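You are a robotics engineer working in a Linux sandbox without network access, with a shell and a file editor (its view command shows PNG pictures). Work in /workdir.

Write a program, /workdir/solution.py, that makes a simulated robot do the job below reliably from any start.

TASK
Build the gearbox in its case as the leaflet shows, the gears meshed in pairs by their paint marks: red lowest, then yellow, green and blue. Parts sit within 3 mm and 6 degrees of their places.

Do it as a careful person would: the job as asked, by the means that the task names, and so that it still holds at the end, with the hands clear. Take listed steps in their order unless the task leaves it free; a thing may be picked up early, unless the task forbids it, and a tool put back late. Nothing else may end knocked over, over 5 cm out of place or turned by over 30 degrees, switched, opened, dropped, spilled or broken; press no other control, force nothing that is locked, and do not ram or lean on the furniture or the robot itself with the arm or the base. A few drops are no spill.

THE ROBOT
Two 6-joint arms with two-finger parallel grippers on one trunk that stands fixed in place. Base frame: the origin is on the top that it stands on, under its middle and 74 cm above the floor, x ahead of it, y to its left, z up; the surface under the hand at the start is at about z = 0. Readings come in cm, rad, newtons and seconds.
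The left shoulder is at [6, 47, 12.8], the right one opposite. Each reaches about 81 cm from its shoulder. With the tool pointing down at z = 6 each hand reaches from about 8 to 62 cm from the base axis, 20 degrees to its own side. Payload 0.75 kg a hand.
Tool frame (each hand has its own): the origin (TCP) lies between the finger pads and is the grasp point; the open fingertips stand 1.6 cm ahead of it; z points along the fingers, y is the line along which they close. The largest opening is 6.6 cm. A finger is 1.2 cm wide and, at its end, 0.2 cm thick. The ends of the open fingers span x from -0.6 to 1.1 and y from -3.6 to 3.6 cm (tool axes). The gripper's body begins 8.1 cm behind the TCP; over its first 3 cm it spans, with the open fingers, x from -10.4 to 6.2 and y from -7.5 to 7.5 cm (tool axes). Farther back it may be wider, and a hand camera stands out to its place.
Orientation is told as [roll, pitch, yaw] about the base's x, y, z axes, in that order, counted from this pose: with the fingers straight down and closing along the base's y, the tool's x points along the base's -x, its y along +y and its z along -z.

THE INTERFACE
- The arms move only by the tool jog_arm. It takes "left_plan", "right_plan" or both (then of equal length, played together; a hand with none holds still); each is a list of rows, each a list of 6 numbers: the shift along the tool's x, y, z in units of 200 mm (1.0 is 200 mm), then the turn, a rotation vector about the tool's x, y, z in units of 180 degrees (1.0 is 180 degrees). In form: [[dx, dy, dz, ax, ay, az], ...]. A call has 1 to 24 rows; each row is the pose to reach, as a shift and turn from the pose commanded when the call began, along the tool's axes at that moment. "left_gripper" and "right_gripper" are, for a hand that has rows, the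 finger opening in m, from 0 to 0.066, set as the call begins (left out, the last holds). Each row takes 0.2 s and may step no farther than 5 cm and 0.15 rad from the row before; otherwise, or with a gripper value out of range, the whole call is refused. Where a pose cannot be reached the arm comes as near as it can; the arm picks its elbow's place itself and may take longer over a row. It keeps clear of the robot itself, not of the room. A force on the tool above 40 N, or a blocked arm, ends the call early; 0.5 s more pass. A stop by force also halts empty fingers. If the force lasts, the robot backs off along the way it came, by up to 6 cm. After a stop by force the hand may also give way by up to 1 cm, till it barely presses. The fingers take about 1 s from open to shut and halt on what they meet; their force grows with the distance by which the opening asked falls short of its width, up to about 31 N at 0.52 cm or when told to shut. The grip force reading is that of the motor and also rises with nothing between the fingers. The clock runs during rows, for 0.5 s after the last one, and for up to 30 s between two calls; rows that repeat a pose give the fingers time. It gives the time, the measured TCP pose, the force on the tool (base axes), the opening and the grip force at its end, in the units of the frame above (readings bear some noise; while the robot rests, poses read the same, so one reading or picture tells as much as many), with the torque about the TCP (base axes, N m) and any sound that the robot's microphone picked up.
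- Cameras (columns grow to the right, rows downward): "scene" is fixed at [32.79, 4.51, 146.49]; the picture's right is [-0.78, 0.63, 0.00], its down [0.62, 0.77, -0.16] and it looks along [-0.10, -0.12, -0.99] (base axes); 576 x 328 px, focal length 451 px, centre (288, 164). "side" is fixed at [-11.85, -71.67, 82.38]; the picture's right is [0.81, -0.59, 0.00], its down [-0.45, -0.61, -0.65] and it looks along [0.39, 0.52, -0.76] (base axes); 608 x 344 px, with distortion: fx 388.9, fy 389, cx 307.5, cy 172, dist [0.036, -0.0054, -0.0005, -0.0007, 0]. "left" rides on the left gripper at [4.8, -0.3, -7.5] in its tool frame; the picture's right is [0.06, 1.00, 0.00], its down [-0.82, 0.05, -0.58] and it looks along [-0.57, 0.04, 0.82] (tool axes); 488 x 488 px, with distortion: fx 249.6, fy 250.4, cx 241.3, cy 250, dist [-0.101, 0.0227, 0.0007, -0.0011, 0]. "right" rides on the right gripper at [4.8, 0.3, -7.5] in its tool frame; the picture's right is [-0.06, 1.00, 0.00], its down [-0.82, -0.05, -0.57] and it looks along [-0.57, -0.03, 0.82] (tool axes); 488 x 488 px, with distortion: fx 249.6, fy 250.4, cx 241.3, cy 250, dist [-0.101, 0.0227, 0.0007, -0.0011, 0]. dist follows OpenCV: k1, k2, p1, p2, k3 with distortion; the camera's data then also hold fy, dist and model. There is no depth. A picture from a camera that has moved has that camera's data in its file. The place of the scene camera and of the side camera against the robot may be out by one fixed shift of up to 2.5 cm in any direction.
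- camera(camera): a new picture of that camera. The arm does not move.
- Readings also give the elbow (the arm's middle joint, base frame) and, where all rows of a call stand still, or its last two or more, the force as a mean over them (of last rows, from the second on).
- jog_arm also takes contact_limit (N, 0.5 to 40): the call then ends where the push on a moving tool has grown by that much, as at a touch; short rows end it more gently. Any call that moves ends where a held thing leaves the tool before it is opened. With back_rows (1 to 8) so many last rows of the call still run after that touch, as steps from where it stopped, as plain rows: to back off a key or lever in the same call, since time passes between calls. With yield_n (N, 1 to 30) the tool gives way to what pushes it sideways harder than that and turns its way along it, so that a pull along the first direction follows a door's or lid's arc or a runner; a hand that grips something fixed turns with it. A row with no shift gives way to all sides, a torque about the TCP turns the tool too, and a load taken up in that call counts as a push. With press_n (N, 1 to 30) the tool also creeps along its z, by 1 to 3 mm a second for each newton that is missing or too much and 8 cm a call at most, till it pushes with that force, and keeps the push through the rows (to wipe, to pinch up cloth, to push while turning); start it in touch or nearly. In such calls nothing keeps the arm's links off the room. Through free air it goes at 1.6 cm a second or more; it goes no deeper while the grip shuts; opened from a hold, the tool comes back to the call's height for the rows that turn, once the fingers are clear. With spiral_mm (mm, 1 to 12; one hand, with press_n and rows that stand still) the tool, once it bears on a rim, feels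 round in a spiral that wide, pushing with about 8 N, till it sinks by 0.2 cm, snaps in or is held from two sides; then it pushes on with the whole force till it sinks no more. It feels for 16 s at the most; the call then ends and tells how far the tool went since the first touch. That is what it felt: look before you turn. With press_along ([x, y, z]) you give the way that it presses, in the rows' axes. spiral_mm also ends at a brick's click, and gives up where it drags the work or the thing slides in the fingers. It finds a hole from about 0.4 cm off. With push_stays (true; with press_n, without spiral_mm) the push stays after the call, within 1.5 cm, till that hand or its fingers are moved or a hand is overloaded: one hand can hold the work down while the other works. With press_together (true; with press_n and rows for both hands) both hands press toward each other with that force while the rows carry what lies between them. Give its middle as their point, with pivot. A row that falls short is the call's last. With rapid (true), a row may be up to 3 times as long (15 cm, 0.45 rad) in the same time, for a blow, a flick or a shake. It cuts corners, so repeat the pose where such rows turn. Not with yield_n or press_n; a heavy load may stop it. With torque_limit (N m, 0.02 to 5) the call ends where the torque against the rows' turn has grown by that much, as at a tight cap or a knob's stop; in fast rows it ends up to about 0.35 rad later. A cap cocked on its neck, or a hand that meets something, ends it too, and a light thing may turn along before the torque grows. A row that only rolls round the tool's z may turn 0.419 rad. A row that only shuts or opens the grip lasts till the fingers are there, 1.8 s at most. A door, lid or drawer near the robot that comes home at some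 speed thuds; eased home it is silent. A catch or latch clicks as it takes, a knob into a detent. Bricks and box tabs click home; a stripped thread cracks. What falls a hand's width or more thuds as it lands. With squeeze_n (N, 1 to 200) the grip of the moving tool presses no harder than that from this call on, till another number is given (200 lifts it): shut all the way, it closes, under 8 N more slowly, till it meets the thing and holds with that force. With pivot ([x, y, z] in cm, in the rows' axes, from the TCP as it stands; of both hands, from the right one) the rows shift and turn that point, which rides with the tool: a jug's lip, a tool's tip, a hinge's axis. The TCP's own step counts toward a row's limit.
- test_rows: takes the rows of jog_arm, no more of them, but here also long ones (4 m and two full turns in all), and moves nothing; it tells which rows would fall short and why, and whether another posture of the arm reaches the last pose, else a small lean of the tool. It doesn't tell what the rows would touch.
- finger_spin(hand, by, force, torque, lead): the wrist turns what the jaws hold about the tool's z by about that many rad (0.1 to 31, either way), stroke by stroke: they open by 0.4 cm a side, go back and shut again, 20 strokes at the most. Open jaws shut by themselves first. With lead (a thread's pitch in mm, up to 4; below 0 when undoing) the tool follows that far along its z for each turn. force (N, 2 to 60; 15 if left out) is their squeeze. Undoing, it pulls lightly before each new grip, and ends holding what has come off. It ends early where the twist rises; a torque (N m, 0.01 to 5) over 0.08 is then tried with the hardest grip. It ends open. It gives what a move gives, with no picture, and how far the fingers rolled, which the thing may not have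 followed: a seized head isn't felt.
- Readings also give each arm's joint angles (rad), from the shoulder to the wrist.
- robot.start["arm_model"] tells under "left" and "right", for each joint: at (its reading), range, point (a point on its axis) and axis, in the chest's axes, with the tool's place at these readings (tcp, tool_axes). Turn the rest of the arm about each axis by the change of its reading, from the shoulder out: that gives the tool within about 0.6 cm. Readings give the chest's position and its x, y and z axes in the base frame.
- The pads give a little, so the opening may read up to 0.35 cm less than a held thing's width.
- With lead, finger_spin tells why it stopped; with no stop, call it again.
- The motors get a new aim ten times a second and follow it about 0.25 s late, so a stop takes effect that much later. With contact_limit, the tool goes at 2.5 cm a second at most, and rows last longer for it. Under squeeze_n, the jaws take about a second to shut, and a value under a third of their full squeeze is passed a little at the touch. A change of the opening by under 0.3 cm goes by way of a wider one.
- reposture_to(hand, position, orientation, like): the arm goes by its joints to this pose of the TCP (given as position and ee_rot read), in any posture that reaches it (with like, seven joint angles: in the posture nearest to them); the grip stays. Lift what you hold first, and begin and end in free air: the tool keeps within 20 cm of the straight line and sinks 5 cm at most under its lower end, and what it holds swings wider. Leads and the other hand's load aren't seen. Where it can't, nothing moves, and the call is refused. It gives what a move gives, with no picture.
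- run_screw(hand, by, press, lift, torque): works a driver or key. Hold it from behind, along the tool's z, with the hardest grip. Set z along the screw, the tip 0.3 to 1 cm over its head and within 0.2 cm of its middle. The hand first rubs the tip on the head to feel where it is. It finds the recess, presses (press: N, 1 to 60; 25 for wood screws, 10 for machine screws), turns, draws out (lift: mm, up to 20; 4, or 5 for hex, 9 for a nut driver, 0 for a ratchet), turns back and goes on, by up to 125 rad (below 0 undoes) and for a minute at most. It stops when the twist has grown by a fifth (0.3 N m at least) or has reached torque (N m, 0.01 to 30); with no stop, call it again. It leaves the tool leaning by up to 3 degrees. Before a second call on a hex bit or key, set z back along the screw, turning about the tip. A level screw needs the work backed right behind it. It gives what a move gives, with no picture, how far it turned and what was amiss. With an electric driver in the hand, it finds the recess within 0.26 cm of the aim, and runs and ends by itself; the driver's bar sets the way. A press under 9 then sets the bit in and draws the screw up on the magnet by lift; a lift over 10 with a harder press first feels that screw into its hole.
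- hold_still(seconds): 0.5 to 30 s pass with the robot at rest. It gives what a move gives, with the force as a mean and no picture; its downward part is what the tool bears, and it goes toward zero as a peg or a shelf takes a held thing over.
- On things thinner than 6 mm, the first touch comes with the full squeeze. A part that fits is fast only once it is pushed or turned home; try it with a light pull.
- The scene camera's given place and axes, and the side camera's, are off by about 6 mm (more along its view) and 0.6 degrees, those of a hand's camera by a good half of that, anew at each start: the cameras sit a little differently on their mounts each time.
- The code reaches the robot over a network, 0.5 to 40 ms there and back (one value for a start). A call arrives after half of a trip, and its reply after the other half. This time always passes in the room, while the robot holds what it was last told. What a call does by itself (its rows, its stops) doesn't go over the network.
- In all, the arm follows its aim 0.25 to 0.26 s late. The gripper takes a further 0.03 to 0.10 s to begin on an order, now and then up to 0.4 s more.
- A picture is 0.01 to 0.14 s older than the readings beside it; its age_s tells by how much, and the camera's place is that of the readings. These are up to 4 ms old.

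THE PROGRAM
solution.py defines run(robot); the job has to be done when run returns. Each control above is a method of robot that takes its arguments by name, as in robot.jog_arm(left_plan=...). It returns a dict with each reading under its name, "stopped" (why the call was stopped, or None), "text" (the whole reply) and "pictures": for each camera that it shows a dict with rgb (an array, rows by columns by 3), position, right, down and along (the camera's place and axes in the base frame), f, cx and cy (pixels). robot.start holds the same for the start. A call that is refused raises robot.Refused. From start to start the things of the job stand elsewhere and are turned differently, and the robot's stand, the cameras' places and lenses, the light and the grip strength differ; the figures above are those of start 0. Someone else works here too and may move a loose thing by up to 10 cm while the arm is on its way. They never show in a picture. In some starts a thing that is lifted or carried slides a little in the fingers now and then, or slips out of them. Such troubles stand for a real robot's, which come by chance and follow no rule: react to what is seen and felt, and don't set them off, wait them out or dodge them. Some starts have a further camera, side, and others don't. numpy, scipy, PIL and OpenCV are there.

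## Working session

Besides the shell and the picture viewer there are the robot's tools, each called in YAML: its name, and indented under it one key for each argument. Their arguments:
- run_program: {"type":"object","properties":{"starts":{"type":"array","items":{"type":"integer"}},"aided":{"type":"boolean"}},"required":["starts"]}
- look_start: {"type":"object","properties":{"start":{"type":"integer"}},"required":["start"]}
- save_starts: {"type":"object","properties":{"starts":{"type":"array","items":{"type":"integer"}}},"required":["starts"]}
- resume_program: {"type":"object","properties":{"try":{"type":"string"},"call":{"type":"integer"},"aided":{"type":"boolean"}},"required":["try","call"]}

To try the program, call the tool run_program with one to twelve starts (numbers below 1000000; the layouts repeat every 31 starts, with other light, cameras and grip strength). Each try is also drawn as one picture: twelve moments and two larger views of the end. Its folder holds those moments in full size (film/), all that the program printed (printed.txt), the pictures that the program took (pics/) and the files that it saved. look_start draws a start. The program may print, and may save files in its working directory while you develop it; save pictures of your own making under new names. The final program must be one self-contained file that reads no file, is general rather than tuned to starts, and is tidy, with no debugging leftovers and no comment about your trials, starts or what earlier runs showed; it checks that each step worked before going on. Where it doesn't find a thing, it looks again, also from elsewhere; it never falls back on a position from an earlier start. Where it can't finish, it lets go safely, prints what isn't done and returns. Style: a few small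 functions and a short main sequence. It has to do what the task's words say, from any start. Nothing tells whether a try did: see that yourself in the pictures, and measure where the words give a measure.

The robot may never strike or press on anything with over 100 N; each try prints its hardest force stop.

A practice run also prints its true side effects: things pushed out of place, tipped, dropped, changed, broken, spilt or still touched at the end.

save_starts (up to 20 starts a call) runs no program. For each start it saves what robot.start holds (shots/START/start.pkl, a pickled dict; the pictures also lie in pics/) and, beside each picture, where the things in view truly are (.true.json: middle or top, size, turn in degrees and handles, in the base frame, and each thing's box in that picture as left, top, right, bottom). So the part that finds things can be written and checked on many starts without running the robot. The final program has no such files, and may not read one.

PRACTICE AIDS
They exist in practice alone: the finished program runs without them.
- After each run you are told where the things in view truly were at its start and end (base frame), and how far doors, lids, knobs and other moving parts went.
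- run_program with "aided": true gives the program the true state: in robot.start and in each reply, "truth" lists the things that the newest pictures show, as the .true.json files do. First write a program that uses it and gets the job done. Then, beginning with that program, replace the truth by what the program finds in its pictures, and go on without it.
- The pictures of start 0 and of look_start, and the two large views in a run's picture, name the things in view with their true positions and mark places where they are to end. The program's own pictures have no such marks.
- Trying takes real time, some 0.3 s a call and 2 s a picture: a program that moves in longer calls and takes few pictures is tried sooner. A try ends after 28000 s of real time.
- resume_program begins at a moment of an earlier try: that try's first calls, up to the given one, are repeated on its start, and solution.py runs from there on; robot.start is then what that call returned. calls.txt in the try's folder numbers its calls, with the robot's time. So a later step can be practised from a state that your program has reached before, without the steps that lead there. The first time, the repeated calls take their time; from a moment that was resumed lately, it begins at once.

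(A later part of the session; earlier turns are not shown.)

run_program:
  starts: [31,33,34,35,36,37,39,45,47,55,57,61]
  aided: true

```text
start 31: the program ran to its end; ended at 1190 s after 721 calls; force stops 0; side effects: none; picture: runs/021_start31/film.png
truly, at the start (base frame, cm): small ball bearing middle [20.1, 4.8, 0.6], turned 76.0 degrees; input shaft middle [40.7, 5.2, 7.0], turned -89.0 degrees; red marked input gear middle [19.2, -3.1, 0.9], turned -32.0 degrees; yellow marked input gear middle [18.2, 16.2, 0.9], turned -136.0 degrees; green marked input gear middle [25.7, 21.5, 0.9], turned 75.0 degrees; blue marked input gear middle [7.8, 21.5, 0.9], turned -61.0 degrees; small shaft washer middle [26.4, 32.8, 1.5], turned -92.0 degrees; large ball bearing middle [20.3, -54.0, 0.6], turned 87.0 degrees; output shaft middle [33.0, -28.9, 6.4], turned -89.0 degrees; red marked output gear middle [16.0, -34.8, 0.9], turned 20.0 degrees; yellow marked output gear middle [28.4, -39.9, 0.9], turned 45.0 degrees; green marked output gear middle [14.1, -23.5, 0.9], turned 168.0 degrees; blue marked output gear middle [24.2, -21.2, 0.9], turned 103.0 degrees; large shaft washer middle [42.3, -52.6, 1.5], turned -99.0 degrees; selector drum middle [32.7, 9.6, 5.1], turned 167.0 degrees; bearing plate middle [46.3, -38.0, 0.5], turned 122.0 degrees
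truly, at the end (base frame, cm): small ball bearing middle [32.0, -7.8, 4.7], turned 60.0 degrees; input shaft middle [32.0, -7.8, 8.4], turned -106.0 degrees; red marked input gear middle [32.0, -7.8, 6.1], turned -55.0 degrees; yellow marked input gear middle [32.0, -7.8, 7.8], turned -93.0 degrees; green marked input gear middle [32.0, -7.7, 9.5], turned 87.0 degrees; blue marked input gear middle [32.0, -7.7, 11.2], turned -58.0 degrees; small shaft washer middle [32.0, -7.7, 12.1], turned -168.0 degrees; large ball bearing middle [32.0, -12.2, 4.7], turned -164.0 degrees; output shaft middle [32.0, -12.2, 7.8], turned -71.0 degrees; red marked output gear middle [32.0, -12.2, 6.1], turned -103.0 degrees; yellow marked output gear middle [32.0, -12.2, 7.8], turned 86.0 degrees; green marked output gear middle [32.0, -12.2, 9.5], turned 152.0 degrees; blue marked output gear middle [32.0, -12.2, 11.2], turned 172.0 degrees; large shaft washer middle [32.0, -12.2, 12.1], turned -19.0 degrees; selector drum middle [37.6, -9.2, 8.2], turned -92.0 degrees; bearing plate middle [34.7, -10.0, 12.6], turned -90.0 degrees

start 33: the program ran to its end; ended at 1414 s after 867 calls; force stops 1, the hardest at 40 N; side effects: none; picture: runs/021_start33/film.png
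truly, at the start (base frame, cm): small ball bearing middle [29.1, 54.8, 0.6], turned 49.0 degrees; input shaft middle [41.9, 18.8, 7.0], turned -98.0 degrees; red marked input gear middle [23.3, 16.5, 0.9], turned 27.0 degrees; yellow marked input gear middle [20.2, 25.4, 0.9], turned 103.0 degrees; green marked input gear middle [32.7, 27.2, 0.9], turned -70.0 degrees; blue marked input gear middle [14.0, 33.2, 0.9], turned -53.0 degrees; small shaft washer middle [28.3, 41.9, 1.5], turned -102.0 degrees; large ball bearing middle [34.3, -42.9, 0.6], turned -152.0 degrees; output shaft middle [45.9, -8.9, 6.4], turned -90.0 degrees; red marked output gear middle [10.4, -6.4, 0.9], turned -5.0 degrees; yellow marked output gear middle [26.5, -22.1, 0.9], turned -79.0 degrees; green marked output gear middle [21.2, -13.4, 0.9], turned 112.0 degrees; blue marked output gear middle [33.0, -9.6, 0.9], turned -26.0 degrees; large shaft washer middle [34.0, -31.3, 1.5], turned -61.0 degrees; selector drum middle [27.7, 34.6, 5.1], turned 125.0 degrees; bearing plate middle [15.4, -30.0, 0.5], turned -165.0 degrees
truly, at the end (base frame, cm): small ball bearing middle [32.0, 7.2, 4.7], turned -30.0 degrees; input shaft middle [32.0, 7.2, 8.4], turned -138.0 degrees; red marked input gear middle [32.0, 7.2, 6.1], turned -41.0 degrees; yellow marked input gear middle [32.0, 7.2, 7.8], turned 95.0 degrees; green marked input gear middle [32.0, 7.2, 9.5], turned -138.0 degrees; blue marked input gear middle [32.0, 7.2, 11.2], turned -75.0 degrees; small shaft washer middle [15.2, 11.9, 0.1], turned -65.0 degrees; large ball bearing middle [32.0, 2.8, 4.7], turned -135.0 degrees; output shaft middle [32.0, 2.7, 7.8], turned -69.0 degrees; red marked output gear middle [32.0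, 2.7, 6.1], turned -8.0 degrees; yellow marked output gear middle [32.0, 2.7, 7.8], turned -57.0 degrees; green marked output gear middle [32.0, 2.7, 9.5], turned 114.0 degrees; blue marked output gear middle [32.0, 2.6, 11.2], turned -15.0 degrees; large shaft washer middle [34.0, -31.3, 1.5], turned -61.0 degrees; selector drum middle [27.7, 34.6, 5.1], turned 125.0 degrees; bearing plate middle [15.4, -30.0, 0.5], turned -165.0 degrees

start 34: the program ran to its end; ended at 808 s after 474 calls; force stops 0; side effects: none; picture: runs/021_start34/film.png
truly, at the start (base frame, cm): small ball bearing middle [25.3, 11.9, 0.6], turned 147.0 degrees; input shaft middle [52.2, 21.1, 7.0], turned -79.0 degrees; red marked input gear middle [39.6, 27.4, 0.9], turned -135.0 degrees; yellow marked input gear middle [15.9, 14.4, 0.9], turned -110.0 degrees; green marked input gear middle [29.2, 34.6, 0.9], turned 1.0 degrees; blue marked input gear middle [22.0, 36.1, 0.9], turned -75.0 degrees; small shaft washer middle [38.1, 36.4, 1.5], turned -104.0 degrees; large ball bearing middle [45.1, -18.2, 0.6], turned 18.0 degrees; output shaft middle [54.7, -10.2, 6.4], turned -87.0 degrees; red marked output gear middle [17.2, -25.0, 0.9], turned 51.0 degrees; yellow marked output gear middle [33.6, -22.9, 0.9], turned -59.0 degrees; green marked output gear middle [22.5, -2.6, 0.9], turned -140.0 degrees; blue marked output gear middle [37.3, -10.8, 0.9], turned -22.0 degrees; large shaft washer middle [42.1, -25.8, 1.5], turned -90.0 degrees; selector drum middle [65.5, 49.6, 5.1], turned -77.0 degrees; bearing plate middle [68.8, -22.9, 0.5], turned 111.0 degrees
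truly, at the end (base frame, cm): small ball bearing middle [42.0, 12.2, 4.7], turned 165.0 degrees; input shaft middle [42.0, 12.2, 8.4], turned -120.0 degrees; red marked input gear middle [42.0, 12.2, 6.1], turned -154.0 degrees; yellow marked input gear middle [15.9, 14.4, 0.9], turned -110.0 degrees; green marked input gear middle [29.2, 34.6, 0.9], turned 1.0 degrees; blue marked input gear middle [22.0, 36.1, 0.9], turned -75.0 degrees; small shaft washer middle [38.1, 36.4, 1.5], turned -104.0 degrees; large ball bearing middle [42.0, 7.8, 4.7], turned 17.0 degrees; output shaft middle [41.9, 7.7, 7.8], turned -62.0 degrees; red marked output gear middle [42.0, 7.7, 6.1], turned -24.0 degrees; yellow marked output gear middle [40.1, -11.4, 1.7], turned -28.0 degrees; green marked output gear middle [22.5, -2.6, 0.9], turned -140.0 degrees; blue marked output gear middle [37.2, -10.8, 0.9], turned -20.0 degrees; large shaft washer middle [42.1, -25.8, 1.5], turned -90.0 degrees; selector drum middle [65.5, 49.6, 5.1], turned -77.0 degrees; bearing plate middle [68.8, -22.9, 0.5], turned 111.0 degrees

start 35: the program ran to its end; ended at 1250 s after 752 calls; force stops 0; side effects: none; picture: runs/021_start35/film.png
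truly, at the start (base frame, cm): small ball bearing middle [26.1, 36.6, 0.6], turned -21.0 degrees; input shaft middle [40.9, 11.7, 7.0], turned -97.0 degrees; red marked input gear middle [22.5, 16.5, 0.9], turned 30.0 degrees; yellow marked input gear middle [12.3, 13.2, 0.9], turned 9.0 degrees; green marked input gear middle [27.2, 24.6, 0.9], turned 85.0 degrees; blue marked input gear middle [3.2, 25.8, 0.9], turned 107.0 degrees; small shaft washer middle [34.3, 26.7, 1.5], turned -86.0 degrees; large ball bearing middle [0.7, -16.7, 0.6], turned -107.0 degrees; output shaft middle [43.3, -20.1, 6.4], turned -91.0 degrees; red marked output gear middle [21.9, -33.3, 0.9], turned 163.0 degrees; yellow marked output gear middle [34.1, -31.6, 0.9], turned -57.0 degrees; green marked output gear middle [19.7, -13.1, 0.9], turned -15.0 degrees; blue marked output gear middle [34.1, -20.3, 0.9], turned -132.0 degrees; large shaft washer middle [23.8, -47.1, 1.5], turned -54.0 degrees; selector drum middle [53.5, 28.9, 5.1], turned -124.0 degrees; bearing plate middle [43.3, -44.4, 0.5], turned -13.0 degrees
truly, at the end (base frame, cm): small ball bearing middle [32.0, -2.8, 4.7], turned -53.0 degrees; input shaft middle [32.0, -2.8, 8.4], turned -129.0 degrees; red marked input gear middle [32.0, -2.8, 6.1], turned 47.0 degrees; yellow marked input gear middle [32.0, -2.8, 7.8], turned 21.0 degrees; green marked input gear middle [32.0, -2.8, 9.5], turned 1.0 degrees; blue marked input gear middle [32.0, -2.8, 11.2], turned 136.0 degrees; small shaft washer middle [32.0, -2.8, 12.1], turned -162.0 degrees; large ball bearing middle [32.0, -7.2, 4.7], turned -147.0 degrees; output shaft middle [32.0, -7.2, 7.8], turned -71.0 degrees; red marked output gear middle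 [32.0, -7.2, 6.1], turned -173.0 degrees; yellow marked output gear middle [32.0, -7.2, 7.8], turned -14.0 degrees; green marked output gear middle [32.0, -7.2, 9.5], turned 43.0 degrees; blue marked output gear middle [32.0, -7.2, 11.2], turned -81.0 degrees; large shaft washer middle [32.0, -7.2, 12.1], turned 9.0 degrees; selector drum middle [37.6, -4.2, 8.2], turned 179.0 degrees; bearing plate middle [34.7, -5.0, 12.6], turned -89.0 degrees

start 36: the program ran to its end; ended at 237 s after 133 calls; force stops 0; side effects: none; picture: runs/021_start36/film.png
truly, at the start (base frame, cm): small ball bearing middle [19.1, 36.9, 0.6], turned 98.0 degrees; input shaft middle [45.3, 26.4, 7.0], turned -72.0 degrees; red marked input gear middle [44.7, 16.4, 0.9], turned 37.0 degrees; yellow marked input gear middle [26.4, 13.4, 0.9], turned 137.0 degrees; green marked input gear middle [24.9, 24.9, 0.9], turned -117.0 degrees; blue marked input gear middle [9.6, 22.9, 0.9], turned -90.0 degrees; small shaft washer middle [38.0, 36.6, 1.5], turned -110.0 degrees; large ball bearing middle [19.7, -30.7, 0.6], turned 88.0 degrees; output shaft middle [48.8, -20.0, 6.4], turned -110.0 degrees; red marked output gear middle [18.2, -22.6, 0.9], turned -92.0 degrees; yellow marked output gear middle [30.5, -19.0, 0.9], turned -137.0 degrees; green marked output gear middle [21.9, 3.8, 0.9], turned -165.0 degrees; blue marked output gear middle [45.5, -3.1, 0.9], turned -89.0 degrees; large shaft washer middle [33.2, -33.8, 1.5], turned -102.0 degrees; selector drum middle [49.4, 46.9, 1.9], turned -6.0 degrees; bearing plate middle [48.0, -32.8, 0.5], turned -152.0 degrees
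truly, at the end (base frame, cm): small ball bearing middle [19.1, 36.9, 0.6], turned 98.0 degrees; input shaft middle [45.3, 26.4, 7.0], turned -72.0 degrees; red marked input gear middle [44.7, 16.4, 0.9], turned 37.0 degrees; yellow marked input gear middle [26.4, 13.4, 0.9], turned 137.0 degrees; green marked input gear middle [24.9, 24.9, 0.9], turned -117.0 degrees; blue marked input gear middle [9.6, 22.9, 0.9], turned -90.0 degrees; small shaft washer middle [38.0, 36.6, 1.5], turned -110.0 degrees; large ball bearing middle [19.7, -30.7, 0.6], turned 88.0 degrees; output shaft middle [48.8, -20.0, 6.4], turned -110.0 degrees; red marked output gear middle [18.2, -22.6, 0.9], turned -92.0 degrees; yellow marked output gear middle [30.5, -19.0, 0.9], turned -137.0 degrees; green marked output gear middle [21.9, 3.8, 0.9], turned -165.0 degrees; blue marked output gear middle [45.5, -3.1, 0.9], turned -89.0 degrees; large shaft washer middle [33.2, -33.8, 1.5], turned -102.0 degrees; selector drum middle [49.4, 46.9, 1.9], turned -6.0 degrees; bearing plate middle [48.0, -32.8, 0.5], turned -152.0 degrees

start 37: the program ran to its end; ended at 1447 s after 888 calls; force stops 0; side effects: none; picture: runs/021_start37/film.png
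truly, at the start (base frame, cm): small ball bearing middle [25.1, 17.8, 0.6], turned 142.0 degrees; input shaft middle [47.9, 23.7, 7.0], turned -106.0 degrees; red marked input gear middle [37.0, 19.7, 0.9], turned -99.0 degrees; yellow marked input gear middle [29.5, 24.8, 0.9], turned -61.0 degrees; green marked input gear middle [34.3, 36.9, 0.9], turned 150.0 degrees; blue marked input gear middle [12.5, 32.8, 0.9], turned 91.0 degrees; small shaft washer middle [26.7, 32.2, 1.5], turned -103.0 degrees; large ball bearing middle [45.3, -28.3, 0.6], turned -145.0 degrees; output shaft middle [44.2, -16.3, 6.4], turned -102.0 degrees; red marked output gear middle [13.7, -16.3, 0.9], turned 112.0 degrees; yellow marked output gear middle [35.2, -23.5, 0.9], turned -126.0 degrees; green marked output gear middle [26.8, -0.8, 0.9], turned 157.0 degrees; blue marked output gear middle [32.4, -9.8, 0.9], turned 79.0 degrees; large shaft washer middle [36.9, -35.8, 1.5], turned -87.0 degrees; selector drum middle [60.9, 32.7, 5.1], turned 111.0 degrees; bearing plate middle [11.8, -31.6, 0.5], turned 18.0 degrees
truly, at the end (base frame, cm): small ball bearing middle [37.0, 7.2, 4.7], turned 158.0 degrees; input shaft middle [36.9, 7.2, 8.4], turned -150.0 degrees; red marked input gear middle [36.9, 7.2, 6.1], turned -113.0 degrees; yellow marked input gear middle [36.9, 7.2, 7.8], turned -75.0 degrees; green marked input gear middle [36.8, 7.2, 9.5], turned 87.0 degrees; blue marked input gear middle [36.8, 7.2, 11.2], turned -100.0 degrees; small shaft washer middle [36.8, 7.2, 12.1], turned -141.0 degrees; large ball bearing middle [37.0, 2.8, 4.7], turned -104.0 degrees; output shaft middle [37.0, 2.8, 7.8], turned -87.0 degrees; red marked output gear middle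 [37.0, 2.8, 6.1], turned 72.0 degrees; yellow marked output gear middle [37.0, 2.8, 7.8], turned -99.0 degrees; green marked output gear middle [37.0, 2.8, 9.5], turned -124.0 degrees; blue marked output gear middle [37.0, 2.8, 11.2], turned 83.0 degrees; large shaft washer middle [37.0, 2.8, 12.1], turned -33.0 degrees; selector drum middle [39.6, 36.6, 1.9], turned -114.0 degrees; bearing plate middle [11.8, -31.6, 0.5], turned 18.0 degrees

start 39: the program ran to its end; ended at 1176 s after 716 calls; force stops 0; side effects: none; picture: runs/021_start39/film.png
truly, at the start (base frame, cm): small ball bearing middle [21.4, 43.8, 0.6], turned 94.0 degrees; input shaft middle [50.9, 11.5, 7.0], turned -87.0 degrees; red marked input gear middle [39.2, 20.3, 0.9], turned -34.0 degrees; yellow marked input gear middle [34.2, 10.2, 0.9], turned 62.0 degrees; green marked input gear middle [35.1, 31.1, 0.9], turned 86.0 degrees; blue marked input gear middle [24.6, 30.0, 0.9], turned 147.0 degrees; small shaft washer middle [45.7, 40.3, 1.5], turned -90.0 degrees; large ball bearing middle [48.5, -47.3, 0.6], turned -146.0 degrees; output shaft middle [51.7, -12.8, 6.4], turned -109.0 degrees; red marked output gear middle [22.1, -34.6, 0.9], turned 88.0 degrees; yellow marked output gear middle [46.5, -25.2, 0.9], turned -55.0 degrees; green marked output gear middle [14.4, -11.2, 0.9], turned -32.0 degrees; blue marked output gear middle [37.9, -15.9, 0.9], turned 87.0 degrees; large shaft washer middle [30.3, -31.9, 1.5], turned -78.0 degrees; selector drum middle [16.5, 7.8, 5.1], turned -124.0 degrees; bearing plate middle [58.7, -26.3, 0.5], turned 22.0 degrees
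truly, at the end (base frame, cm): small ball bearing middle [42.0, 2.2, 4.7], turned -176.0 degrees; input shaft middle [42.0, 2.3, 8.4], turned -101.0 degrees; yellow marked input gear middle [42.0, 2.2, 7.8], turned -3.0 degrees; blue marked input gear middle [42.0, 2.3, 11.2], turned 144.0 degrees; small shaft washer middle [41.9, 2.3, 12.1], turned -149.0 degrees; large ball bearing middle [42.0, -2.2, 4.7], turned -84.0 degrees; output shaft middle [41.9, -2.2, 7.8], turned -100.0 degrees; red marked output gear middle [42.0, -2.2, 6.1], turned 20.0 degrees; green marked output gear middle [41.9, -2.1, 9.5], turned -45.0 degrees; blue marked output gear middle [41.9, -2.1, 11.2], turned 94.0 degrees; large shaft washer middle [41.9, -2.1, 12.1], turned -20.0 degrees; selector drum middle [47.6, 0.8, 8.2], turned -88.0 degrees; bearing plate middle [44.6, 0.0, 12.6], turned -91.0 degrees; washer rest middle [30.3, -31.9, 0.7], turned -78.0 degrees; washer rest middle [45.7, 40.3, 0.7], turned -90.0 degrees; drum block middle [52.5, 32.0, 1.2], turned -90.0 degrees

start 45: the program ran to its end; ended at 1337 s after 767 calls; force stops 0; side effects: none; picture: runs/021_start45/film.png
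truly, at the start (base frame, cm): small ball bearing middle [57.9, 25.5, 0.6], turned -37.0 degrees; input shaft middle [49.3, 1.5, 7.0], turned -99.0 degrees; red marked input gear middle [35.2, 4.4, 0.9], turned -67.0 degrees; yellow marked input gear middle [26.5, -1.0, 0.9], turned -126.0 degrees; green marked input gear middle [37.8, 17.7, 0.9], turned 46.0 degrees; blue marked input gear middle [23.7, 16.3, 0.9], turned -68.0 degrees; small shaft washer middle [40.3, 26.3, 1.5], turned -88.0 degrees; large ball bearing middle [26.8, -56.1, 0.6], turned -45.0 degrees; output shaft middle [50.7, -32.2, 6.4], turned -97.0 degrees; red marked output gear middle [14.6, -29.0, 0.9], turned 104.0 degrees; yellow marked output gear middle [30.9, -33.8, 0.9], turned 73.0 degrees; green marked output gear middle [20.1, -15.7, 0.9], turned -49.0 degrees; blue marked output gear middle [38.8, -25.5, 0.9], turned -79.0 degrees; large shaft washer middle [37.7, -49.3, 1.5], turned -91.0 degrees; selector drum middle [36.3, 36.9, 5.1], turned -14.0 degrees; bearing plate middle [52.9, -45.2, 0.5], turned -179.0 degrees
truly, at the end (base frame, cm): small ball bearing middle [37.0, -7.8, 4.7], turned -89.0 degrees; input shaft middle [37.0, -7.8, 8.4], turned -110.0 degrees; yellow marked input gear middle [37.0, -7.8, 7.8], turned 167.0 degrees; green marked input gear middle [37.0, -7.7, 9.5], turned -46.0 degrees; blue marked input gear middle [37.0, -7.7, 11.2], turned -58.0 degrees; small shaft washer middle [37.0, -7.7, 12.1], turned -160.0 degrees; large ball bearing middle [37.0, -12.2, 4.7], turned 34.0 degrees; output shaft middle [37.0, -12.2, 7.8], turned -63.0 degrees; red marked output gear middle [37.0, -12.2, 6.1], turned 103.0 degrees; yellow marked output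 gear middle [37.0, -12.1, 7.8], turned 104.0 degrees; green marked output gear middle [37.0, -12.1, 9.5], turned -60.0 degrees; blue marked output gear middle [37.0, -12.1, 11.2], turned -74.0 degrees; large shaft washer middle [37.0, -12.1, 12.1], turned -19.0 degrees; selector drum middle [42.6, -9.2, 8.2], turned 149.0 degrees; bearing plate middle [39.7, -10.0, 12.6], turned -91.0 degrees; washer rest middle [37.7, -49.3, 0.7], turned -91.0 degrees

start 47: the program ran to its end; ended at 492 s after 261 calls; force stops 0; side effects: none; picture: runs/021_start47/film.png
truly, at the start (base frame, cm): small ball bearing middle [34.7, 28.0, 0.6], turned -174.0 degrees; input shaft middle [51.3, 12.3, 7.0], turned -79.0 degrees; red marked input gear middle [31.5, 12.9, 0.9], turned -100.0 degrees; yellow marked input gear middle [17.1, 11.3, 0.9], turned -48.0 degrees; green marked input gear middle [36.8, 21.0, 0.9], turned 82.0 degrees; blue marked input gear middle [21.2, 27.0, 0.9], turned 59.0 degrees; small shaft washer middle [48.2, 42.2, 1.5], turned -93.0 degrees; large ball bearing middle [35.0, -36.4, 0.6], turned -49.0 degrees; output shaft middle [53.8, -19.9, 6.4], turned -68.0 degrees; red marked output gear middle [15.9, -20.1, 0.9], turned -58.0 degrees; yellow marked output gear middle [42.0, -27.7, 0.9], turned -145.0 degrees; green marked output gear middle [25.2, -12.2, 0.9], turned 99.0 degrees; blue marked output gear middle [42.4, -18.9, 0.9], turned 30.0 degrees; large shaft washer middle [48.0, -41.7, 1.5], turned -77.0 degrees; selector drum middle [66.7, 27.5, 5.1], turned 59.0 degrees; bearing plate middle [59.4, -34.2, 0.5], turned 104.0 degrees
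truly, at the end (base frame, cm): small ball bearing middle [36.5, 2.1, 3.2], turned 130.0 degrees; input shaft middle [51.3, 12.3, 7.0], turned -79.0 degrees; red marked input gear middle [31.5, 12.9, 0.9], turned -100.0 degrees; yellow marked input gear middle [17.1, 11.3, 0.9], turned -48.0 degrees; green marked input gear middle [36.8, 21.0, 0.9], turned 82.0 degrees; blue marked input gear middle [21.2, 27.0, 0.9], turned 59.0 degrees; small shaft washer middle [48.2, 42.2, 1.5], turned -93.0 degrees; large ball bearing middle [35.0, -36.4, 0.6], turned -49.0 degrees; output shaft middle [53.8, -19.9, 6.4], turned -68.0 degrees; red marked output gear middle [15.9, -20.1, 0.9], turned -58.0 degrees; yellow marked output gear middle [42.0, -27.7, 0.9], turned -145.0 degrees; green marked output gear middle [25.2, -12.2, 0.9], turned 99.0 degrees; blue marked output gear middle [42.4, -18.9, 0.9], turned 30.0 degrees; large shaft washer middle [48.0, -41.7, 1.5], turned -77.0 degrees; selector drum middle [66.7, 27.5, 5.1], turned 59.0 degrees; bearing plate middle [59.4, -34.2, 0.5], turned 104.0 degrees

start 55: the program ran to its end; ended at 1686 s after 970 calls; force stops 0; side effects: none; picture: runs/021_start55/film.png
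truly, at the start (base frame, cm): small ball bearing middle [13.8, 32.9, 0.6], turned -111.0 degrees; input shaft middle [57.3, 20.8, 7.0], turned -75.0 degrees; red marked input gear middle [42.0, 17.2, 0.9], turned 17.0 degrees; yellow marked input gear middle [29.9, 24.1, 0.9], turned -26.0 degrees; green marked input gear middle [42.6, 26.4, 0.9], turned -78.0 degrees; blue marked input gear middle [34.3, 33.8, 0.9], turned -13.0 degrees; small shaft washer middle [42.0, 42.6, 1.5], turned -81.0 degrees; large ball bearing middle [28.8, -10.1, 0.6], turned 125.0 degrees; output shaft middle [53.3, -20.0, 6.4], turned -103.0 degrees; red marked output gear middle [29.3, -37.5, 0.9], turned -114.0 degrees; yellow marked output gear middle [40.0, -26.0, 0.9], turned -68.0 degrees; green marked output gear middle [27.3, -24.4, 0.9], turned -61.0 degrees; blue marked output gear middle [41.0, -17.5, 0.9], turned 21.0 degrees; large shaft washer middle [50.5, -30.1, 1.5], turned -94.0 degrees; selector drum middle [67.2, 29.2, 1.9], turned -106.0 degrees; bearing plate middle [50.2, -49.5, 0.5], turned -128.0 degrees
truly, at the end (base frame, cm): small ball bearing middle [42.0, 2.2, 4.7], turned 28.0 degrees; input shaft middle [42.0, 2.2, 8.4], turned -104.0 degrees; red marked input gear middle [42.0, 2.2, 6.1], turned 4.0 degrees; yellow marked input gear middle [42.0, 2.2, 7.8], turned -29.0 degrees; green marked input gear middle [42.0, 2.2, 9.5], turned -110.0 degrees; blue marked input gear middle [42.0, 2.2, 11.2], turned -46.0 degrees; small shaft washer middle [42.0, 2.2, 12.1], turned -151.0 degrees; large ball bearing middle [42.0, -2.2, 4.7], turned 149.0 degrees; output shaft middle [42.0, -2.2, 7.8], turned -75.0 degrees; red marked output gear middle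 [42.0, -2.2, 6.1], turned -72.0 degrees; yellow marked output gear middle [42.0, -2.2, 7.8], turned -35.0 degrees; green marked output gear middle [42.0, -2.2, 9.5], turned -45.0 degrees; blue marked output gear middle [42.0, -2.2, 11.2], turned 40.0 degrees; large shaft washer middle [42.0, -2.2, 12.1], turned -21.0 degrees; selector drum middle [43.8, 6.3, 5.2], turned 70.0 degrees; bearing plate middle [50.2, -49.5, 0.5], turned -128.0 degrees

start 57: the program ran to its end; ended at 1096 s after 640 calls; force stops 0; side effects: none; picture: runs/021_start57/film.png
truly, at the start (base frame, cm): small ball bearing middle [53.0, 48.5, 0.6], turned 152.0 degrees; input shaft middle [58.9, 20.1, 7.0], turned -81.0 degrees; red marked input gear middle [23.9, 1.2, 0.9], turned 53.0 degrees; yellow marked input gear middle [31.9, 3.6, 0.9], turned -124.0 degrees; green marked input gear middle [42.7, 16.3, 0.9], turned 73.0 degrees; blue marked input gear middle [18.8, 11.5, 0.9], turned 118.0 degrees; small shaft washer middle [44.3, 41.5, 1.5], turned -81.0 degrees; large ball bearing middle [50.3, -49.9, 0.6], turned -80.0 degrees; output shaft middle [47.2, -21.5, 6.4], turned -107.0 degrees; red marked output gear middle [31.3, -26.0, 0.9], turned -2.0 degrees; yellow marked output gear middle [46.8, -30.8, 0.9], turned 104.0 degrees; green marked output gear middle [29.5, -16.2, 0.9], turned 73.0 degrees; blue marked output gear middle [50.8, -11.3, 0.9], turned 5.0 degrees; large shaft washer middle [41.2, -41.9, 1.5], turned -125.0 degrees; selector drum middle [23.3, 35.6, 5.1], turned 179.0 degrees; bearing plate middle [23.7, -46.6, 0.5], turned -11.0 degrees
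truly, at the end (base frame, cm): input shaft middle [42.0, 2.2, 8.4], turned -119.0 degrees; red marked input gear middle [42.0, 2.2, 6.1], turned 46.0 degrees; yellow marked input gear middle [42.0, 2.2, 7.8], turned 154.0 degrees; green marked input gear middle [42.0, 2.2, 9.5], turned 70.0 degrees; blue marked input gear middle [42.0, 2.3, 11.2], turned 136.0 degrees; small shaft washer middle [42.0, 2.2, 12.1], turned -140.0 degrees; large ball bearing middle [42.0, -2.2, 4.7], turned -21.0 degrees; output shaft middle [42.0, -2.2, 7.8], turned -99.0 degrees; red marked output gear middle [42.0, -2.2, 6.1], turned 19.0 degrees; yellow marked output gear middle [42.0, -2.2, 7.8], turned 129.0 degrees; green marked output gear middle [42.0, -2.2, 9.5], turned 86.0 degrees; blue marked output gear middle [42.0, -2.2, 11.2], turned -27.0 degrees; large shaft washer middle [42.0, -2.2, 12.1], turned -18.0 degrees; selector drum middle [47.6, 0.8, 8.2], turned 179.0 degrees; bearing plate middle [44.7, 0.0, 12.6], turned -90.0 degrees; washer rest middle [41.2, -41.9, 0.7], turned -125.0 degrees

start 61: the program ran to its end; ended at 1552 s after 922 calls; force stops 0; side effects: none; picture: runs/021_start61/film.png
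truly, at the start (base frame, cm): small ball bearing middle [19.1, 42.2, 0.6], turned -60.0 degrees; input shaft middle [36.5, 15.4, 7.0], turned -87.0 degrees; red marked input gear middle [18.4, 10.4, 0.9], turned 140.0 degrees; yellow marked input gear middle [15.4, 3.3, 0.9], turned -46.0 degrees; green marked input gear middle [20.3, 22.5, 0.9], turned 111.0 degrees; blue marked input gear middle [11.8, 26.2, 0.9], turned 34.0 degrees; small shaft washer middle [30.4, 43.5, 1.5], turned -114.0 degrees; large ball bearing middle [8.9, -11.6, 0.6], turned 34.0 degrees; output shaft middle [40.3, -18.1, 6.4], turned -99.0 degrees; red marked output gear middle [11.0, -34.4, 0.9], turned 126.0 degrees; yellow marked output gear middle [33.2, -30.4, 0.9], turned 164.0 degrees; green marked output gear middle [0.8, -15.7, 0.9], turned 90.0 degrees; blue marked output gear middle [21.2, -18.7, 0.9], turned 38.0 degrees; large shaft washer middle [32.5, -41.5, 1.5], turned -116.0 degrees; selector drum middle [28.5, 20.7, 5.1], turned -94.0 degrees; bearing plate middle [54.3, -36.5, 0.5], turned -44.0 degrees
truly, at the end (base frame, cm): small ball bearing middle [27.0, 2.2, 4.7], turned -168.0 degrees; input shaft middle [27.0, 2.2, 8.4], turned -107.0 degrees; red marked input gear middle [27.0, 2.2, 6.1], turned 77.0 degrees; yellow marked input gear middle [26.9, 2.2, 7.8], turned -124.0 degrees; green marked input gear middle [26.9, 2.2, 9.5], turned 70.0 degrees; blue marked input gear middle [27.0, 2.2, 11.2], turned 45.0 degrees; small shaft washer middle [27.0, 2.2, 12.1], turned -174.0 degrees; large ball bearing middle [27.0, -2.2, 4.7], turned 31.0 degrees; output shaft middle [27.0, -2.2, 7.8], turned -78.0 degrees; red marked output gear middle [27.0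, -2.2, 6.1], turned -23.0 degrees; yellow marked output gear middle [27.0, -2.2, 7.8], turned -149.0 degrees; green marked output gear middle [27.0, -2.2, 9.5], turned 38.0 degrees; blue marked output gear middle [27.0, -2.2, 11.2], turned 39.0 degrees; large shaft washer middle [27.0, -2.2, 12.1], turned -26.0 degrees; selector drum middle [32.6, 0.8, 8.5], turned -111.0 degrees; bearing plate middle [29.7, 0.0, 12.6], turned -89.0 degrees
```

```bash
cd /workdir/dev; cat tr.py; for r in 31 35 39 45 57 61; do echo "== $r"; grep -v '^\[\|^ ' ../runs/021_start$r/out.txt; grep doubts ../runs/021_start$r/out.txt; done; echo == 36; cat ../runs/021_start36/out.txt; echo == 47;  cat ../runs/021_start47/out.txt
```

```text
"""tr.py RUNPAT [context lines] [max troubles]: troubles with context"""
import sys,glob,re
n=int(sys.argv[2]) if len(sys.argv)>2 else 0; mx=int(sys.argv[3]) if len(sys.argv)>3 else 9
for d in sorted(glob.glob('/workdir/runs/'+sys.argv[1]+'*')):
    try: L=open(d+'/out.txt').read().split('\n')
    except OSError: continue
    print('==',d.split('/')[-1]); k=0; last=-1
    for i,l in enumerate(L):
        if l[:1] not in '[ ' :
            for x in L[max(i-n,last+1):i+1]: print(re.sub(r'; the commanded pose.*| \(the readings.*|stopped in ','',x)[:170])
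            last=i; k+=1
            if k>=mx: break
== 31
The blue marked input gear: it is no longer where it was.
The gearbox is built.
[97 127s] doubts [] stock; off: []
[549 876s] doubts [] stock; off: []
== 35
The blue marked output gear: the right arm was stopped (stopped in row 9 (right hand): the held thing left the tool; the commanded pose is now the measured one).
The gearbox is built.
[98 126s] doubts [] stock; off: []
[533 841s] doubts [] stock; off: []
== 39
The gearbox is built.
[99 127s] doubts [] stock; off: []
== 45
The selector drum: it is no longer where it was.
The gearbox is built.
[99 129s] doubts [[50.0, 2.0, 0.0]] stock; off: []
[106 172s] doubts [] stock; off: []
[680 1138s] doubts [[18.0, -3.0, 2.0], [32.0, 59.0, 2.0], [61.0, 59.0, 2.0], [58.0, -35.0, 2.0]] stock; off: [('sd', array([17.72,  1.95,  1.9 ]))]
[706 1204s] doubts [[16.0, 38.0, 2.0], [18.0, -3.0, 2.0], [4.0, 34.0, 2.0], [58.0, -35.0, 2.0]] stock; off: [('sd', array([17.76,  1.89,  1.9 ]))]
== 57
The gearbox is built.
[99 130s] doubts [[60.0, 19.0, 0.0]] stock; off: []
[106 171s] doubts [] stock; off: []
== 61
The small ball bearing: it is not in the fingers.
The selector drum: it does not go home.
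The selector drum: it is no longer where it was.
The gearbox is built.
[96 128s] doubts [] stock; off: []
[169 231s] doubts [] stock; off: []
[830 1338s] doubts [[24.0, 16.0, 2.0], [79.0, -18.0, 2.0], [66.0, -55.0, 2.0], [53.0, -37.0, 2.0]] stock; off: [('sd', array([22.25, 13.34,  1.9 ]))]
[854 1404s] doubts [[24.0, 16.0, 2.0], [66.0, -56.0, 2.0], [53.0, -37.0, 2.0], [-5.0, -5.0, 2.0]] stock; off: [('sd', array([22.14, 13.43,  1.9 ]))]
== 36
[38 69s] case [36.65  5.11]
[98 128s] doubts [[49.0, 47.0, 2.0], [48.0, -32.0, 2.0], [19.0, 40.0, 2.0], [-4.0, 6.0, 2.0]] stock; off: [('sd', array([49.6 , 51.88,  1.9 ]))]
[125 200s] doubts [[49.0, 47.0, 2.0], [48.0, -32.0, 2.0], [12.0, 26.0, 2.0], [16.0, -26.0, 2.0]] stock; off: [('sd', array([49.53, 51.84,  1.9 ]))]
[125 200s] ===== small ball bearing T[19.1, 36.9, 0.6] tilt 0 z[0.0, 1.1]
[125 200s] plan left lean 0.2 roll -0.0 cost 0.4 home
The small ball bearing: the left arm was stopped (out of reach).
The small ball bearing: the left arm was stopped (out of reach).
The small ball bearing: there is no clear way for the arm.
== 47
[39 68s] case [42.28 -0.43]
[99 126s] doubts [[52.0, 12.0, 0.0]] stock; off: []
[106 168s] doubts [] stock; off: []
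[106 168s] ===== small ball bearing T[34.7, 28.0, 0.6] tilt 0 z[0.0, 1.1]
[106 168s] plan left lean -0.2 roll 0.2 cost 0.2 home
      see hover 0.97 [0.08 0.01 0.07] 
[111 204s]   settle 1 [-0.07 -0.03  0.05] T[34.7, 28.0, 0.6] tilt 0 z[0.0, 1.1]
      see hover 0.97 [-0.01 -0.   -0.04] 
[114 207s]   settle 1 [ 0.06 -0.02  0.09] T[34.7, 28.0, 0.6] tilt 0 z[0.0, 1.1]
      see hover 0.96 [0.02 0.01 0.  ] 
[116 208s]   closed 3.37 T[34.7, 27.9, 0.6] tilt 0 z[0.0, 1.1]
      see hover 0.95 [ 0.   -0.03 -0.01] 
      see hover 0.95 [-0.01 -0.03  0.  ] [ 0.  0. -0.]
The small ball bearing: the left arm was stopped (stopped in row 16 (left hand): the held thing left the tool; the commanded pose is now the measured one).
[181 276s] doubts [[37.0, 1.0, 0.0]] stock; off: []
[188 319s] doubts [] stock; off: []
The small ball bearing: no hand can take it to its place.
[249 408s] doubts [[37.0, 1.0, 0.0]] stock; off: []
[256 451s] doubts [] stock; off: []
[256 451s] plan right lean -0.8 roll -1.4 cost 3.2 home
      see hover 0.03 [-0.02 -0.22 -0.01] 
The small ball bearing: it is no longer where it was.
```

```bash
cd /workdir/dev; python3 tr.py 021_start33 12 4; python3 tr.py 021_start34 12 4; python3 tr.py 021_start37 14 4
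```

```text
== 021_start33
      see fit 0.97 [ 0.02 -0.09  0.01] [ 0.  0. -0.]
[129 211s] DONE sbb T[32.0, 7.2, 4.7] tilt 0 z[4.1, 5.2]
[129 211s] ===== large ball bearing T[34.3, -42.9, 0.6] tilt 0 z[0.0, 1.1]
[129 211s] plan right lean -0.1 roll -0.3 cost 0.2 home
      see hover 0.96 [-0.04  0.01  0.  ] 
[136 224s]   settle 2 [ 0.08 -0.12  0.06] T[34.3, -42.9, 0.6] tilt 0 z[0.0, 1.1]
      see hover 0.95 [-0.    0.01  0.01] 
[139 227s]   settle 1 [-0.   -0.04  0.01] T[34.3, -42.9, 0.6] tilt 0 z[0.0, 1.1]
      see hover 0.94 [ 0.01  0.01 -0.02] 
[141 229s]   closed 3.87 T[34.3, -42.9, 0.6] tilt 0 z[0.0, 1.1]
      see hover 0.92 [0.01 0.02 0.04] 
      see hover 0.92 [0.   0.02 0.05] [0. 0. 0.]
The large ball bearing: the right arm was stopped (row 12 (right hand): the held thing left the tool
      see fit 0.97 [-0.13 -0.    0.04] [0.   0.01 0.  ]
[324 508s]   settle 2 [-0.06 -0.02 -0.1 ] T[32.0, 7.3, 16.9] tilt 1 z[16.1, 17.8]
[340 541s]   sink [10.45 10.02  9.71  9.15  8.44  7.49  6.46  5.51  4.4   3.48  2.63  1.64  0.74 -0.08 -0.08] T[32.1, 7.2, 6.1] tilt 0 z[5.2, 6.9]
[342 545s] DONE rig T[32.0, 7.2, 6.1] tilt 0 z[5.2, 6.9]
[342 545s] ===== red marked output gear T[10.4, -6.4, 0.9] tilt 0 z[0.0, 1.7]
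[342 545s] plan right lean -0.5 roll -1.0 cost 0.9 home
      see hover 0.95 [0.03 0.   0.12] 
[350 562s]   settle 2 [0.12 0.01 0.11] T[10.4, -6.4, 0.9] tilt 0 z[0.0, 1.7]
      see hover 0.93 [ 0.05  0.04 -0.08] 
[353 565s]   settle 1 [ 0.06 -0.06 -0.12] T[10.4, -6.4, 0.9] tilt 0 z[0.0, 1.7]
      see hover 0.92 [ 0.09 -0.08 -0.01] 
[355 567s]   closed 5.87 T[10.4, -6.4, 0.9] tilt 0 z[0.0, 1.7]
The red marked output gear: it is not in the fingers.
      see fit 0.94 [ 0.05 -0.   -0.05] [-0.   -0.01 -0.  ]
[591 972s]   settle 2 [-0.1  -0.01  0.07] T[31.9, 2.8, 15.8] tilt 0 z[14.9, 16.6]
[601 992s]   sink [5.34 4.96 4.55 3.38 2.4  1.35 0.58 0.11 0.05] T[32.0, 2.8, 9.5] tilt 0 z[8.6, 10.3]
[603 995s] DONE gog T[32.0, 2.8, 9.5] tilt 0 z[8.6, 10.3]
[603 995s] ===== blue marked output gear T[33.0, -9.6, 0.9] tilt 0 z[0.0, 1.7]
[603 995s] plan right lean -0.3 roll -0.6 cost 1.3 home
      see hover 0.96 [ 0.04  0.02 -0.  ] 
[608 1002s]   settle 1 [ 0.15 -0.05  0.25] T[33.0, -9.6, 0.9] tilt 0 z[0.0, 1.7]
      see hover 0.96 [ 0.   -0.01  0.  ] 
[612 1007s]   settle 2 [ 0.11 -0.02  0.03] T[33.0, -9.6, 0.9] tilt 0 z[0.0, 1.7]
      see hover 0.95 [ 0.03  0.03 -0.02] 
[614 1008s]   closed 4.03 T[33.0, -9.6, 0.9] tilt 0 z[0.0, 1.7]
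The blue marked output gear: it is not in the fingers.
      see hover 0.97 [ 0.01 -0.02 -0.01] 
[756 1238s]   settle 1 [0.   0.02 0.07] T[28.3, 41.9, 1.5] tilt 0 z[1.4, 1.6]
      see hover 0.97 [-0.02 -0.03 -0.03] 
[758 1240s]   closed 2.55 T[28.4, 41.8, 1.5] tilt 0 z[1.4, 1.6]
      see hover 0.94 [-0.1  -0.01  0.13] 
      see hover 0.94 [-0.   -0.01  0.05] [-0.   -0.02  0.  ]
      see fit 0.94 [ 0.02 -0.01 -0.01] 
      see fit 0.94 [-0.09 -0.01  0.08] [ 0.    0.02 -0.  ]
[766 1254s]   settle 3 [ 0.  -0.  -0.1] T[32.1, 7.1, 16.1] tilt 0 z[16.0, 16.2]
[776 1274s]   sink [3.6  3.27 3.04 2.9  2.58 2.52 2.51 2.49 2.48] T[32.1, 7.0, 14.6] tilt 38 z[13.4, 15.8]
      see fit 0.35 [ 0.64 -0.37  0.22] 
      see fit 0.36 [ 0.02 -0.25  0.54] [ 0.    0.22 -0.  ]
The small shaft washer: it is not to be seen in the fingers.
== 021_start34
[300 502s]   sink [ 8.9   8.51  8.16  7.68  6.64  5.59  4.65  4.01  3.21  2.35  1.59  1.02  0.41 -0.06 -0.07] T[42.0, 7.7, 6.1] tilt 1 z[5.2, 7.0]
[302 505s] DONE rog T[42.0, 7.7, 6.1] tilt 0 z[5.2, 6.9]
[302 505s] ===== yellow marked output gear T[33.6, -22.9, 0.9] tilt 0 z[0.0, 1.7]
[302 505s] plan right lean -0.6 roll -0.1 cost 1.9 home
      see hover 0.95 [ 0.02 -0.07  0.  ] 
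[308 516s]   settle 2 [0.06 0.14 0.19] T[33.6, -22.9, 0.9] tilt 0 z[0.0, 1.7]
      see hover 0.94 [ 0.07 -0.   -0.  ] 
[313 523s]   settle 3 [ 0.09 -0.06  0.02] T[33.6, -22.9, 0.9] tilt 0 z[0.0, 1.7]
      see hover 0.94 [-0.07 -0.01  0.03] 
[315 524s]   closed 5.27 T[33.6, -23.0, 0.9] tilt 0 z[0.0, 1.7]
      see hover 0.93 [ 0.13 -0.03 -0.04] 
      see hover 0.94 [ 0.07 -0.03 -0.01] [ 0.    0.01 -0.  ]
The yellow marked output gear: the right arm was stopped (row 13 (right hand): the held thing left the tool
[382 591s] doubts [[41.0, -11.0, 0.0], [67.0, -25.0, 0.0]] stock; off: []
[394 635s] doubts [] stock; off: []
[394 635s] plan right lean -0.6 roll -0.1 cost 2.0 home
      see hover 0.25 [-0.23 -0.1  -0.77] 
The yellow marked output gear: it is no longer where it was.
[459 730s] doubts [[41.0, -11.0, 0.0], [67.0, -25.0, 0.0]] stock; off: []
[471 774s] doubts [] stock; off: []
[471 774s] plan right lean -0.6 roll -0.1 cost 2.0 home
      see hover 0.24 [-0.3  -0.04 -0.61] 
The yellow marked output gear: it is no longer where it was.
== 021_start37
[38 69s] case [36.9   5.08]
[98 128s] doubts [] stock; off: []
[98 128s] ===== small ball bearing T[25.1, 17.8, 0.6] tilt 0 z[0.0, 1.1]
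[98 128s] plan left lean -0.1 roll -0.4 cost 0.1 home
      see hover 0.97 [ 0.11  0.07 -0.  ] 
[105 172s]   settle 2 [ 0.08 -0.   -0.01] T[25.1, 17.8, 0.6] tilt 0 z[0.0, 1.1]
      see hover 0.98 [ 0.02 -0.   -0.  ] 
[108 175s]   settle 1 [ 0.02 -0.01  0.01] T[25.1, 17.8, 0.6] tilt 0 z[0.0, 1.1]
      see hover 0.97 [ 0.01  0.01 -0.  ] 
[110 176s]   closed 3.39 T[25.2, 17.8, 0.6] tilt 0 z[0.0, 1.1]
      see hover 0.97 [-0.01  0.04  0.04] 
      see hover 0.97 [-0.02  0.04  0.06] [0.   0.01 0.  ]
The small ball bearing: the left arm was stopped (row 10 (left hand): the held thing left the tool
      see fit 0.96 [ 0.02  0.01 -0.02] 
[372 586s]   settle 2 [-0.01 -0.06 -0.33] T[37.0, 2.8, 15.4] tilt 1 z[14.5, 16.4]
[387 617s]   sink [ 8.88  8.09  7.84  7.3   6.32  5.33  4.53  3.64  2.82  1.81  1.1   0.25 -0.    0.  ] T[37.0, 2.8, 6.1] tilt 1 z[5.1, 7.0]
[389 621s] DONE rog T[37.0, 2.8, 6.1] tilt 0 z[5.2, 6.9]
[389 621s] ===== yellow marked output gear T[35.2, -23.5, 0.9] tilt 0 z[0.0, 1.7]
[389 621s] plan right lean -0.3 roll -0.3 cost 1.1 home
      see hover 0.97 [ 0.13  0.04 -0.09] 
[395 630s]   settle 2 [0.13 0.04 0.21] T[35.2, -23.5, 0.9] tilt 0 z[0.0, 1.7]
      see hover 0.96 [-0.02  0.04  0.02] 
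[398 633s]   settle 1 [ 0.02 -0.07  0.04] T[35.2, -23.5, 0.9] tilt 0 z[0.0, 1.7]
      see hover 0.97 [ 0.03 -0.02  0.02] 
[400 634s]   closed 5.26 T[35.2, -23.4, 0.9] tilt 0 z[0.0, 1.7]
      see hover 0.23 [-0.14 -0.22 -0.1 ] 
      see hover 0.26 [-0.11 -0.28  0.04] [ 0.   -0.13 -0.  ]
The yellow marked output gear: it is not to be seen in the fingers.
      see hover 0.69 [-0.09  0.02 -0.14] 
[738 1196s]   closed 3.71 T[60.8, 32.7, 5.1] tilt 1 z[0.0, 10.2]
      see hover 0.54 [-0.08  0.03  0.34] 
      see hover 0.66 [0.07 0.01 0.08] [-0.   -0.21 -0.  ]
      see fit 0.75 [-0.22 -0.01  0.07] 
      see fit 0.77 [-0.22  0.02  0.12] [0.   0.04 0.  ]
[748 1214s]   settle 5 [ 0.17 -0.13 -1.19] T[42.5, 5.7, 9.8] tilt 4 z[4.5, 15.1]
[765 1250s]   sink [1.79 1.73 1.46 2.04 1.59 2.   1.69 1.91 1.92 1.45 1.6  1.43 1.44 1.42 1.45 1.55] T[42.1, 5.8, 9.8] tilt 3 z[4.6, 15.0]
      see fit 0.76 [-0.02  0.    0.09] 
      see fit 0.76 [-0.01  0.    0.06] [-0.   -0.01 -0.  ]
[773 1262s]   settle 5 [ 0.12 -0.01 -1.14] T[42.4, 5.8, 9.8] tilt 4 z[4.5, 15.1]
[780 1276s]   sink [1.86 1.47 1.52 1.74 1.73 1.71] T[42.1, 5.7, 10.0] tilt 3 z[4.8, 15.3]
      see fit 0.78 [-0.03  0.01 -0.17] 
      see fit 0.78 [-0.03  0.01 -0.16] [-0.    0.01  0.  ]
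The selector drum: the left hand does not reach.
[789 1291s]   settle 2 [-0.07  0.2  -0.01] T[26.6, 23.5, 6.2] tilt 5 z[0.8, 11.5]
[794 1300s]   sink [1.76 1.32 1.05 1.05] T[26.7, 23.2, 5.1] tilt 4 z[-0.2, 10.4]
[796 1303s] plan left lean -0.1 roll -0.9 cost 0.8 home
      see hover 0.12 [ 0.71 -0.04  0.65] 
The selector drum: it is no longer where it was.
```

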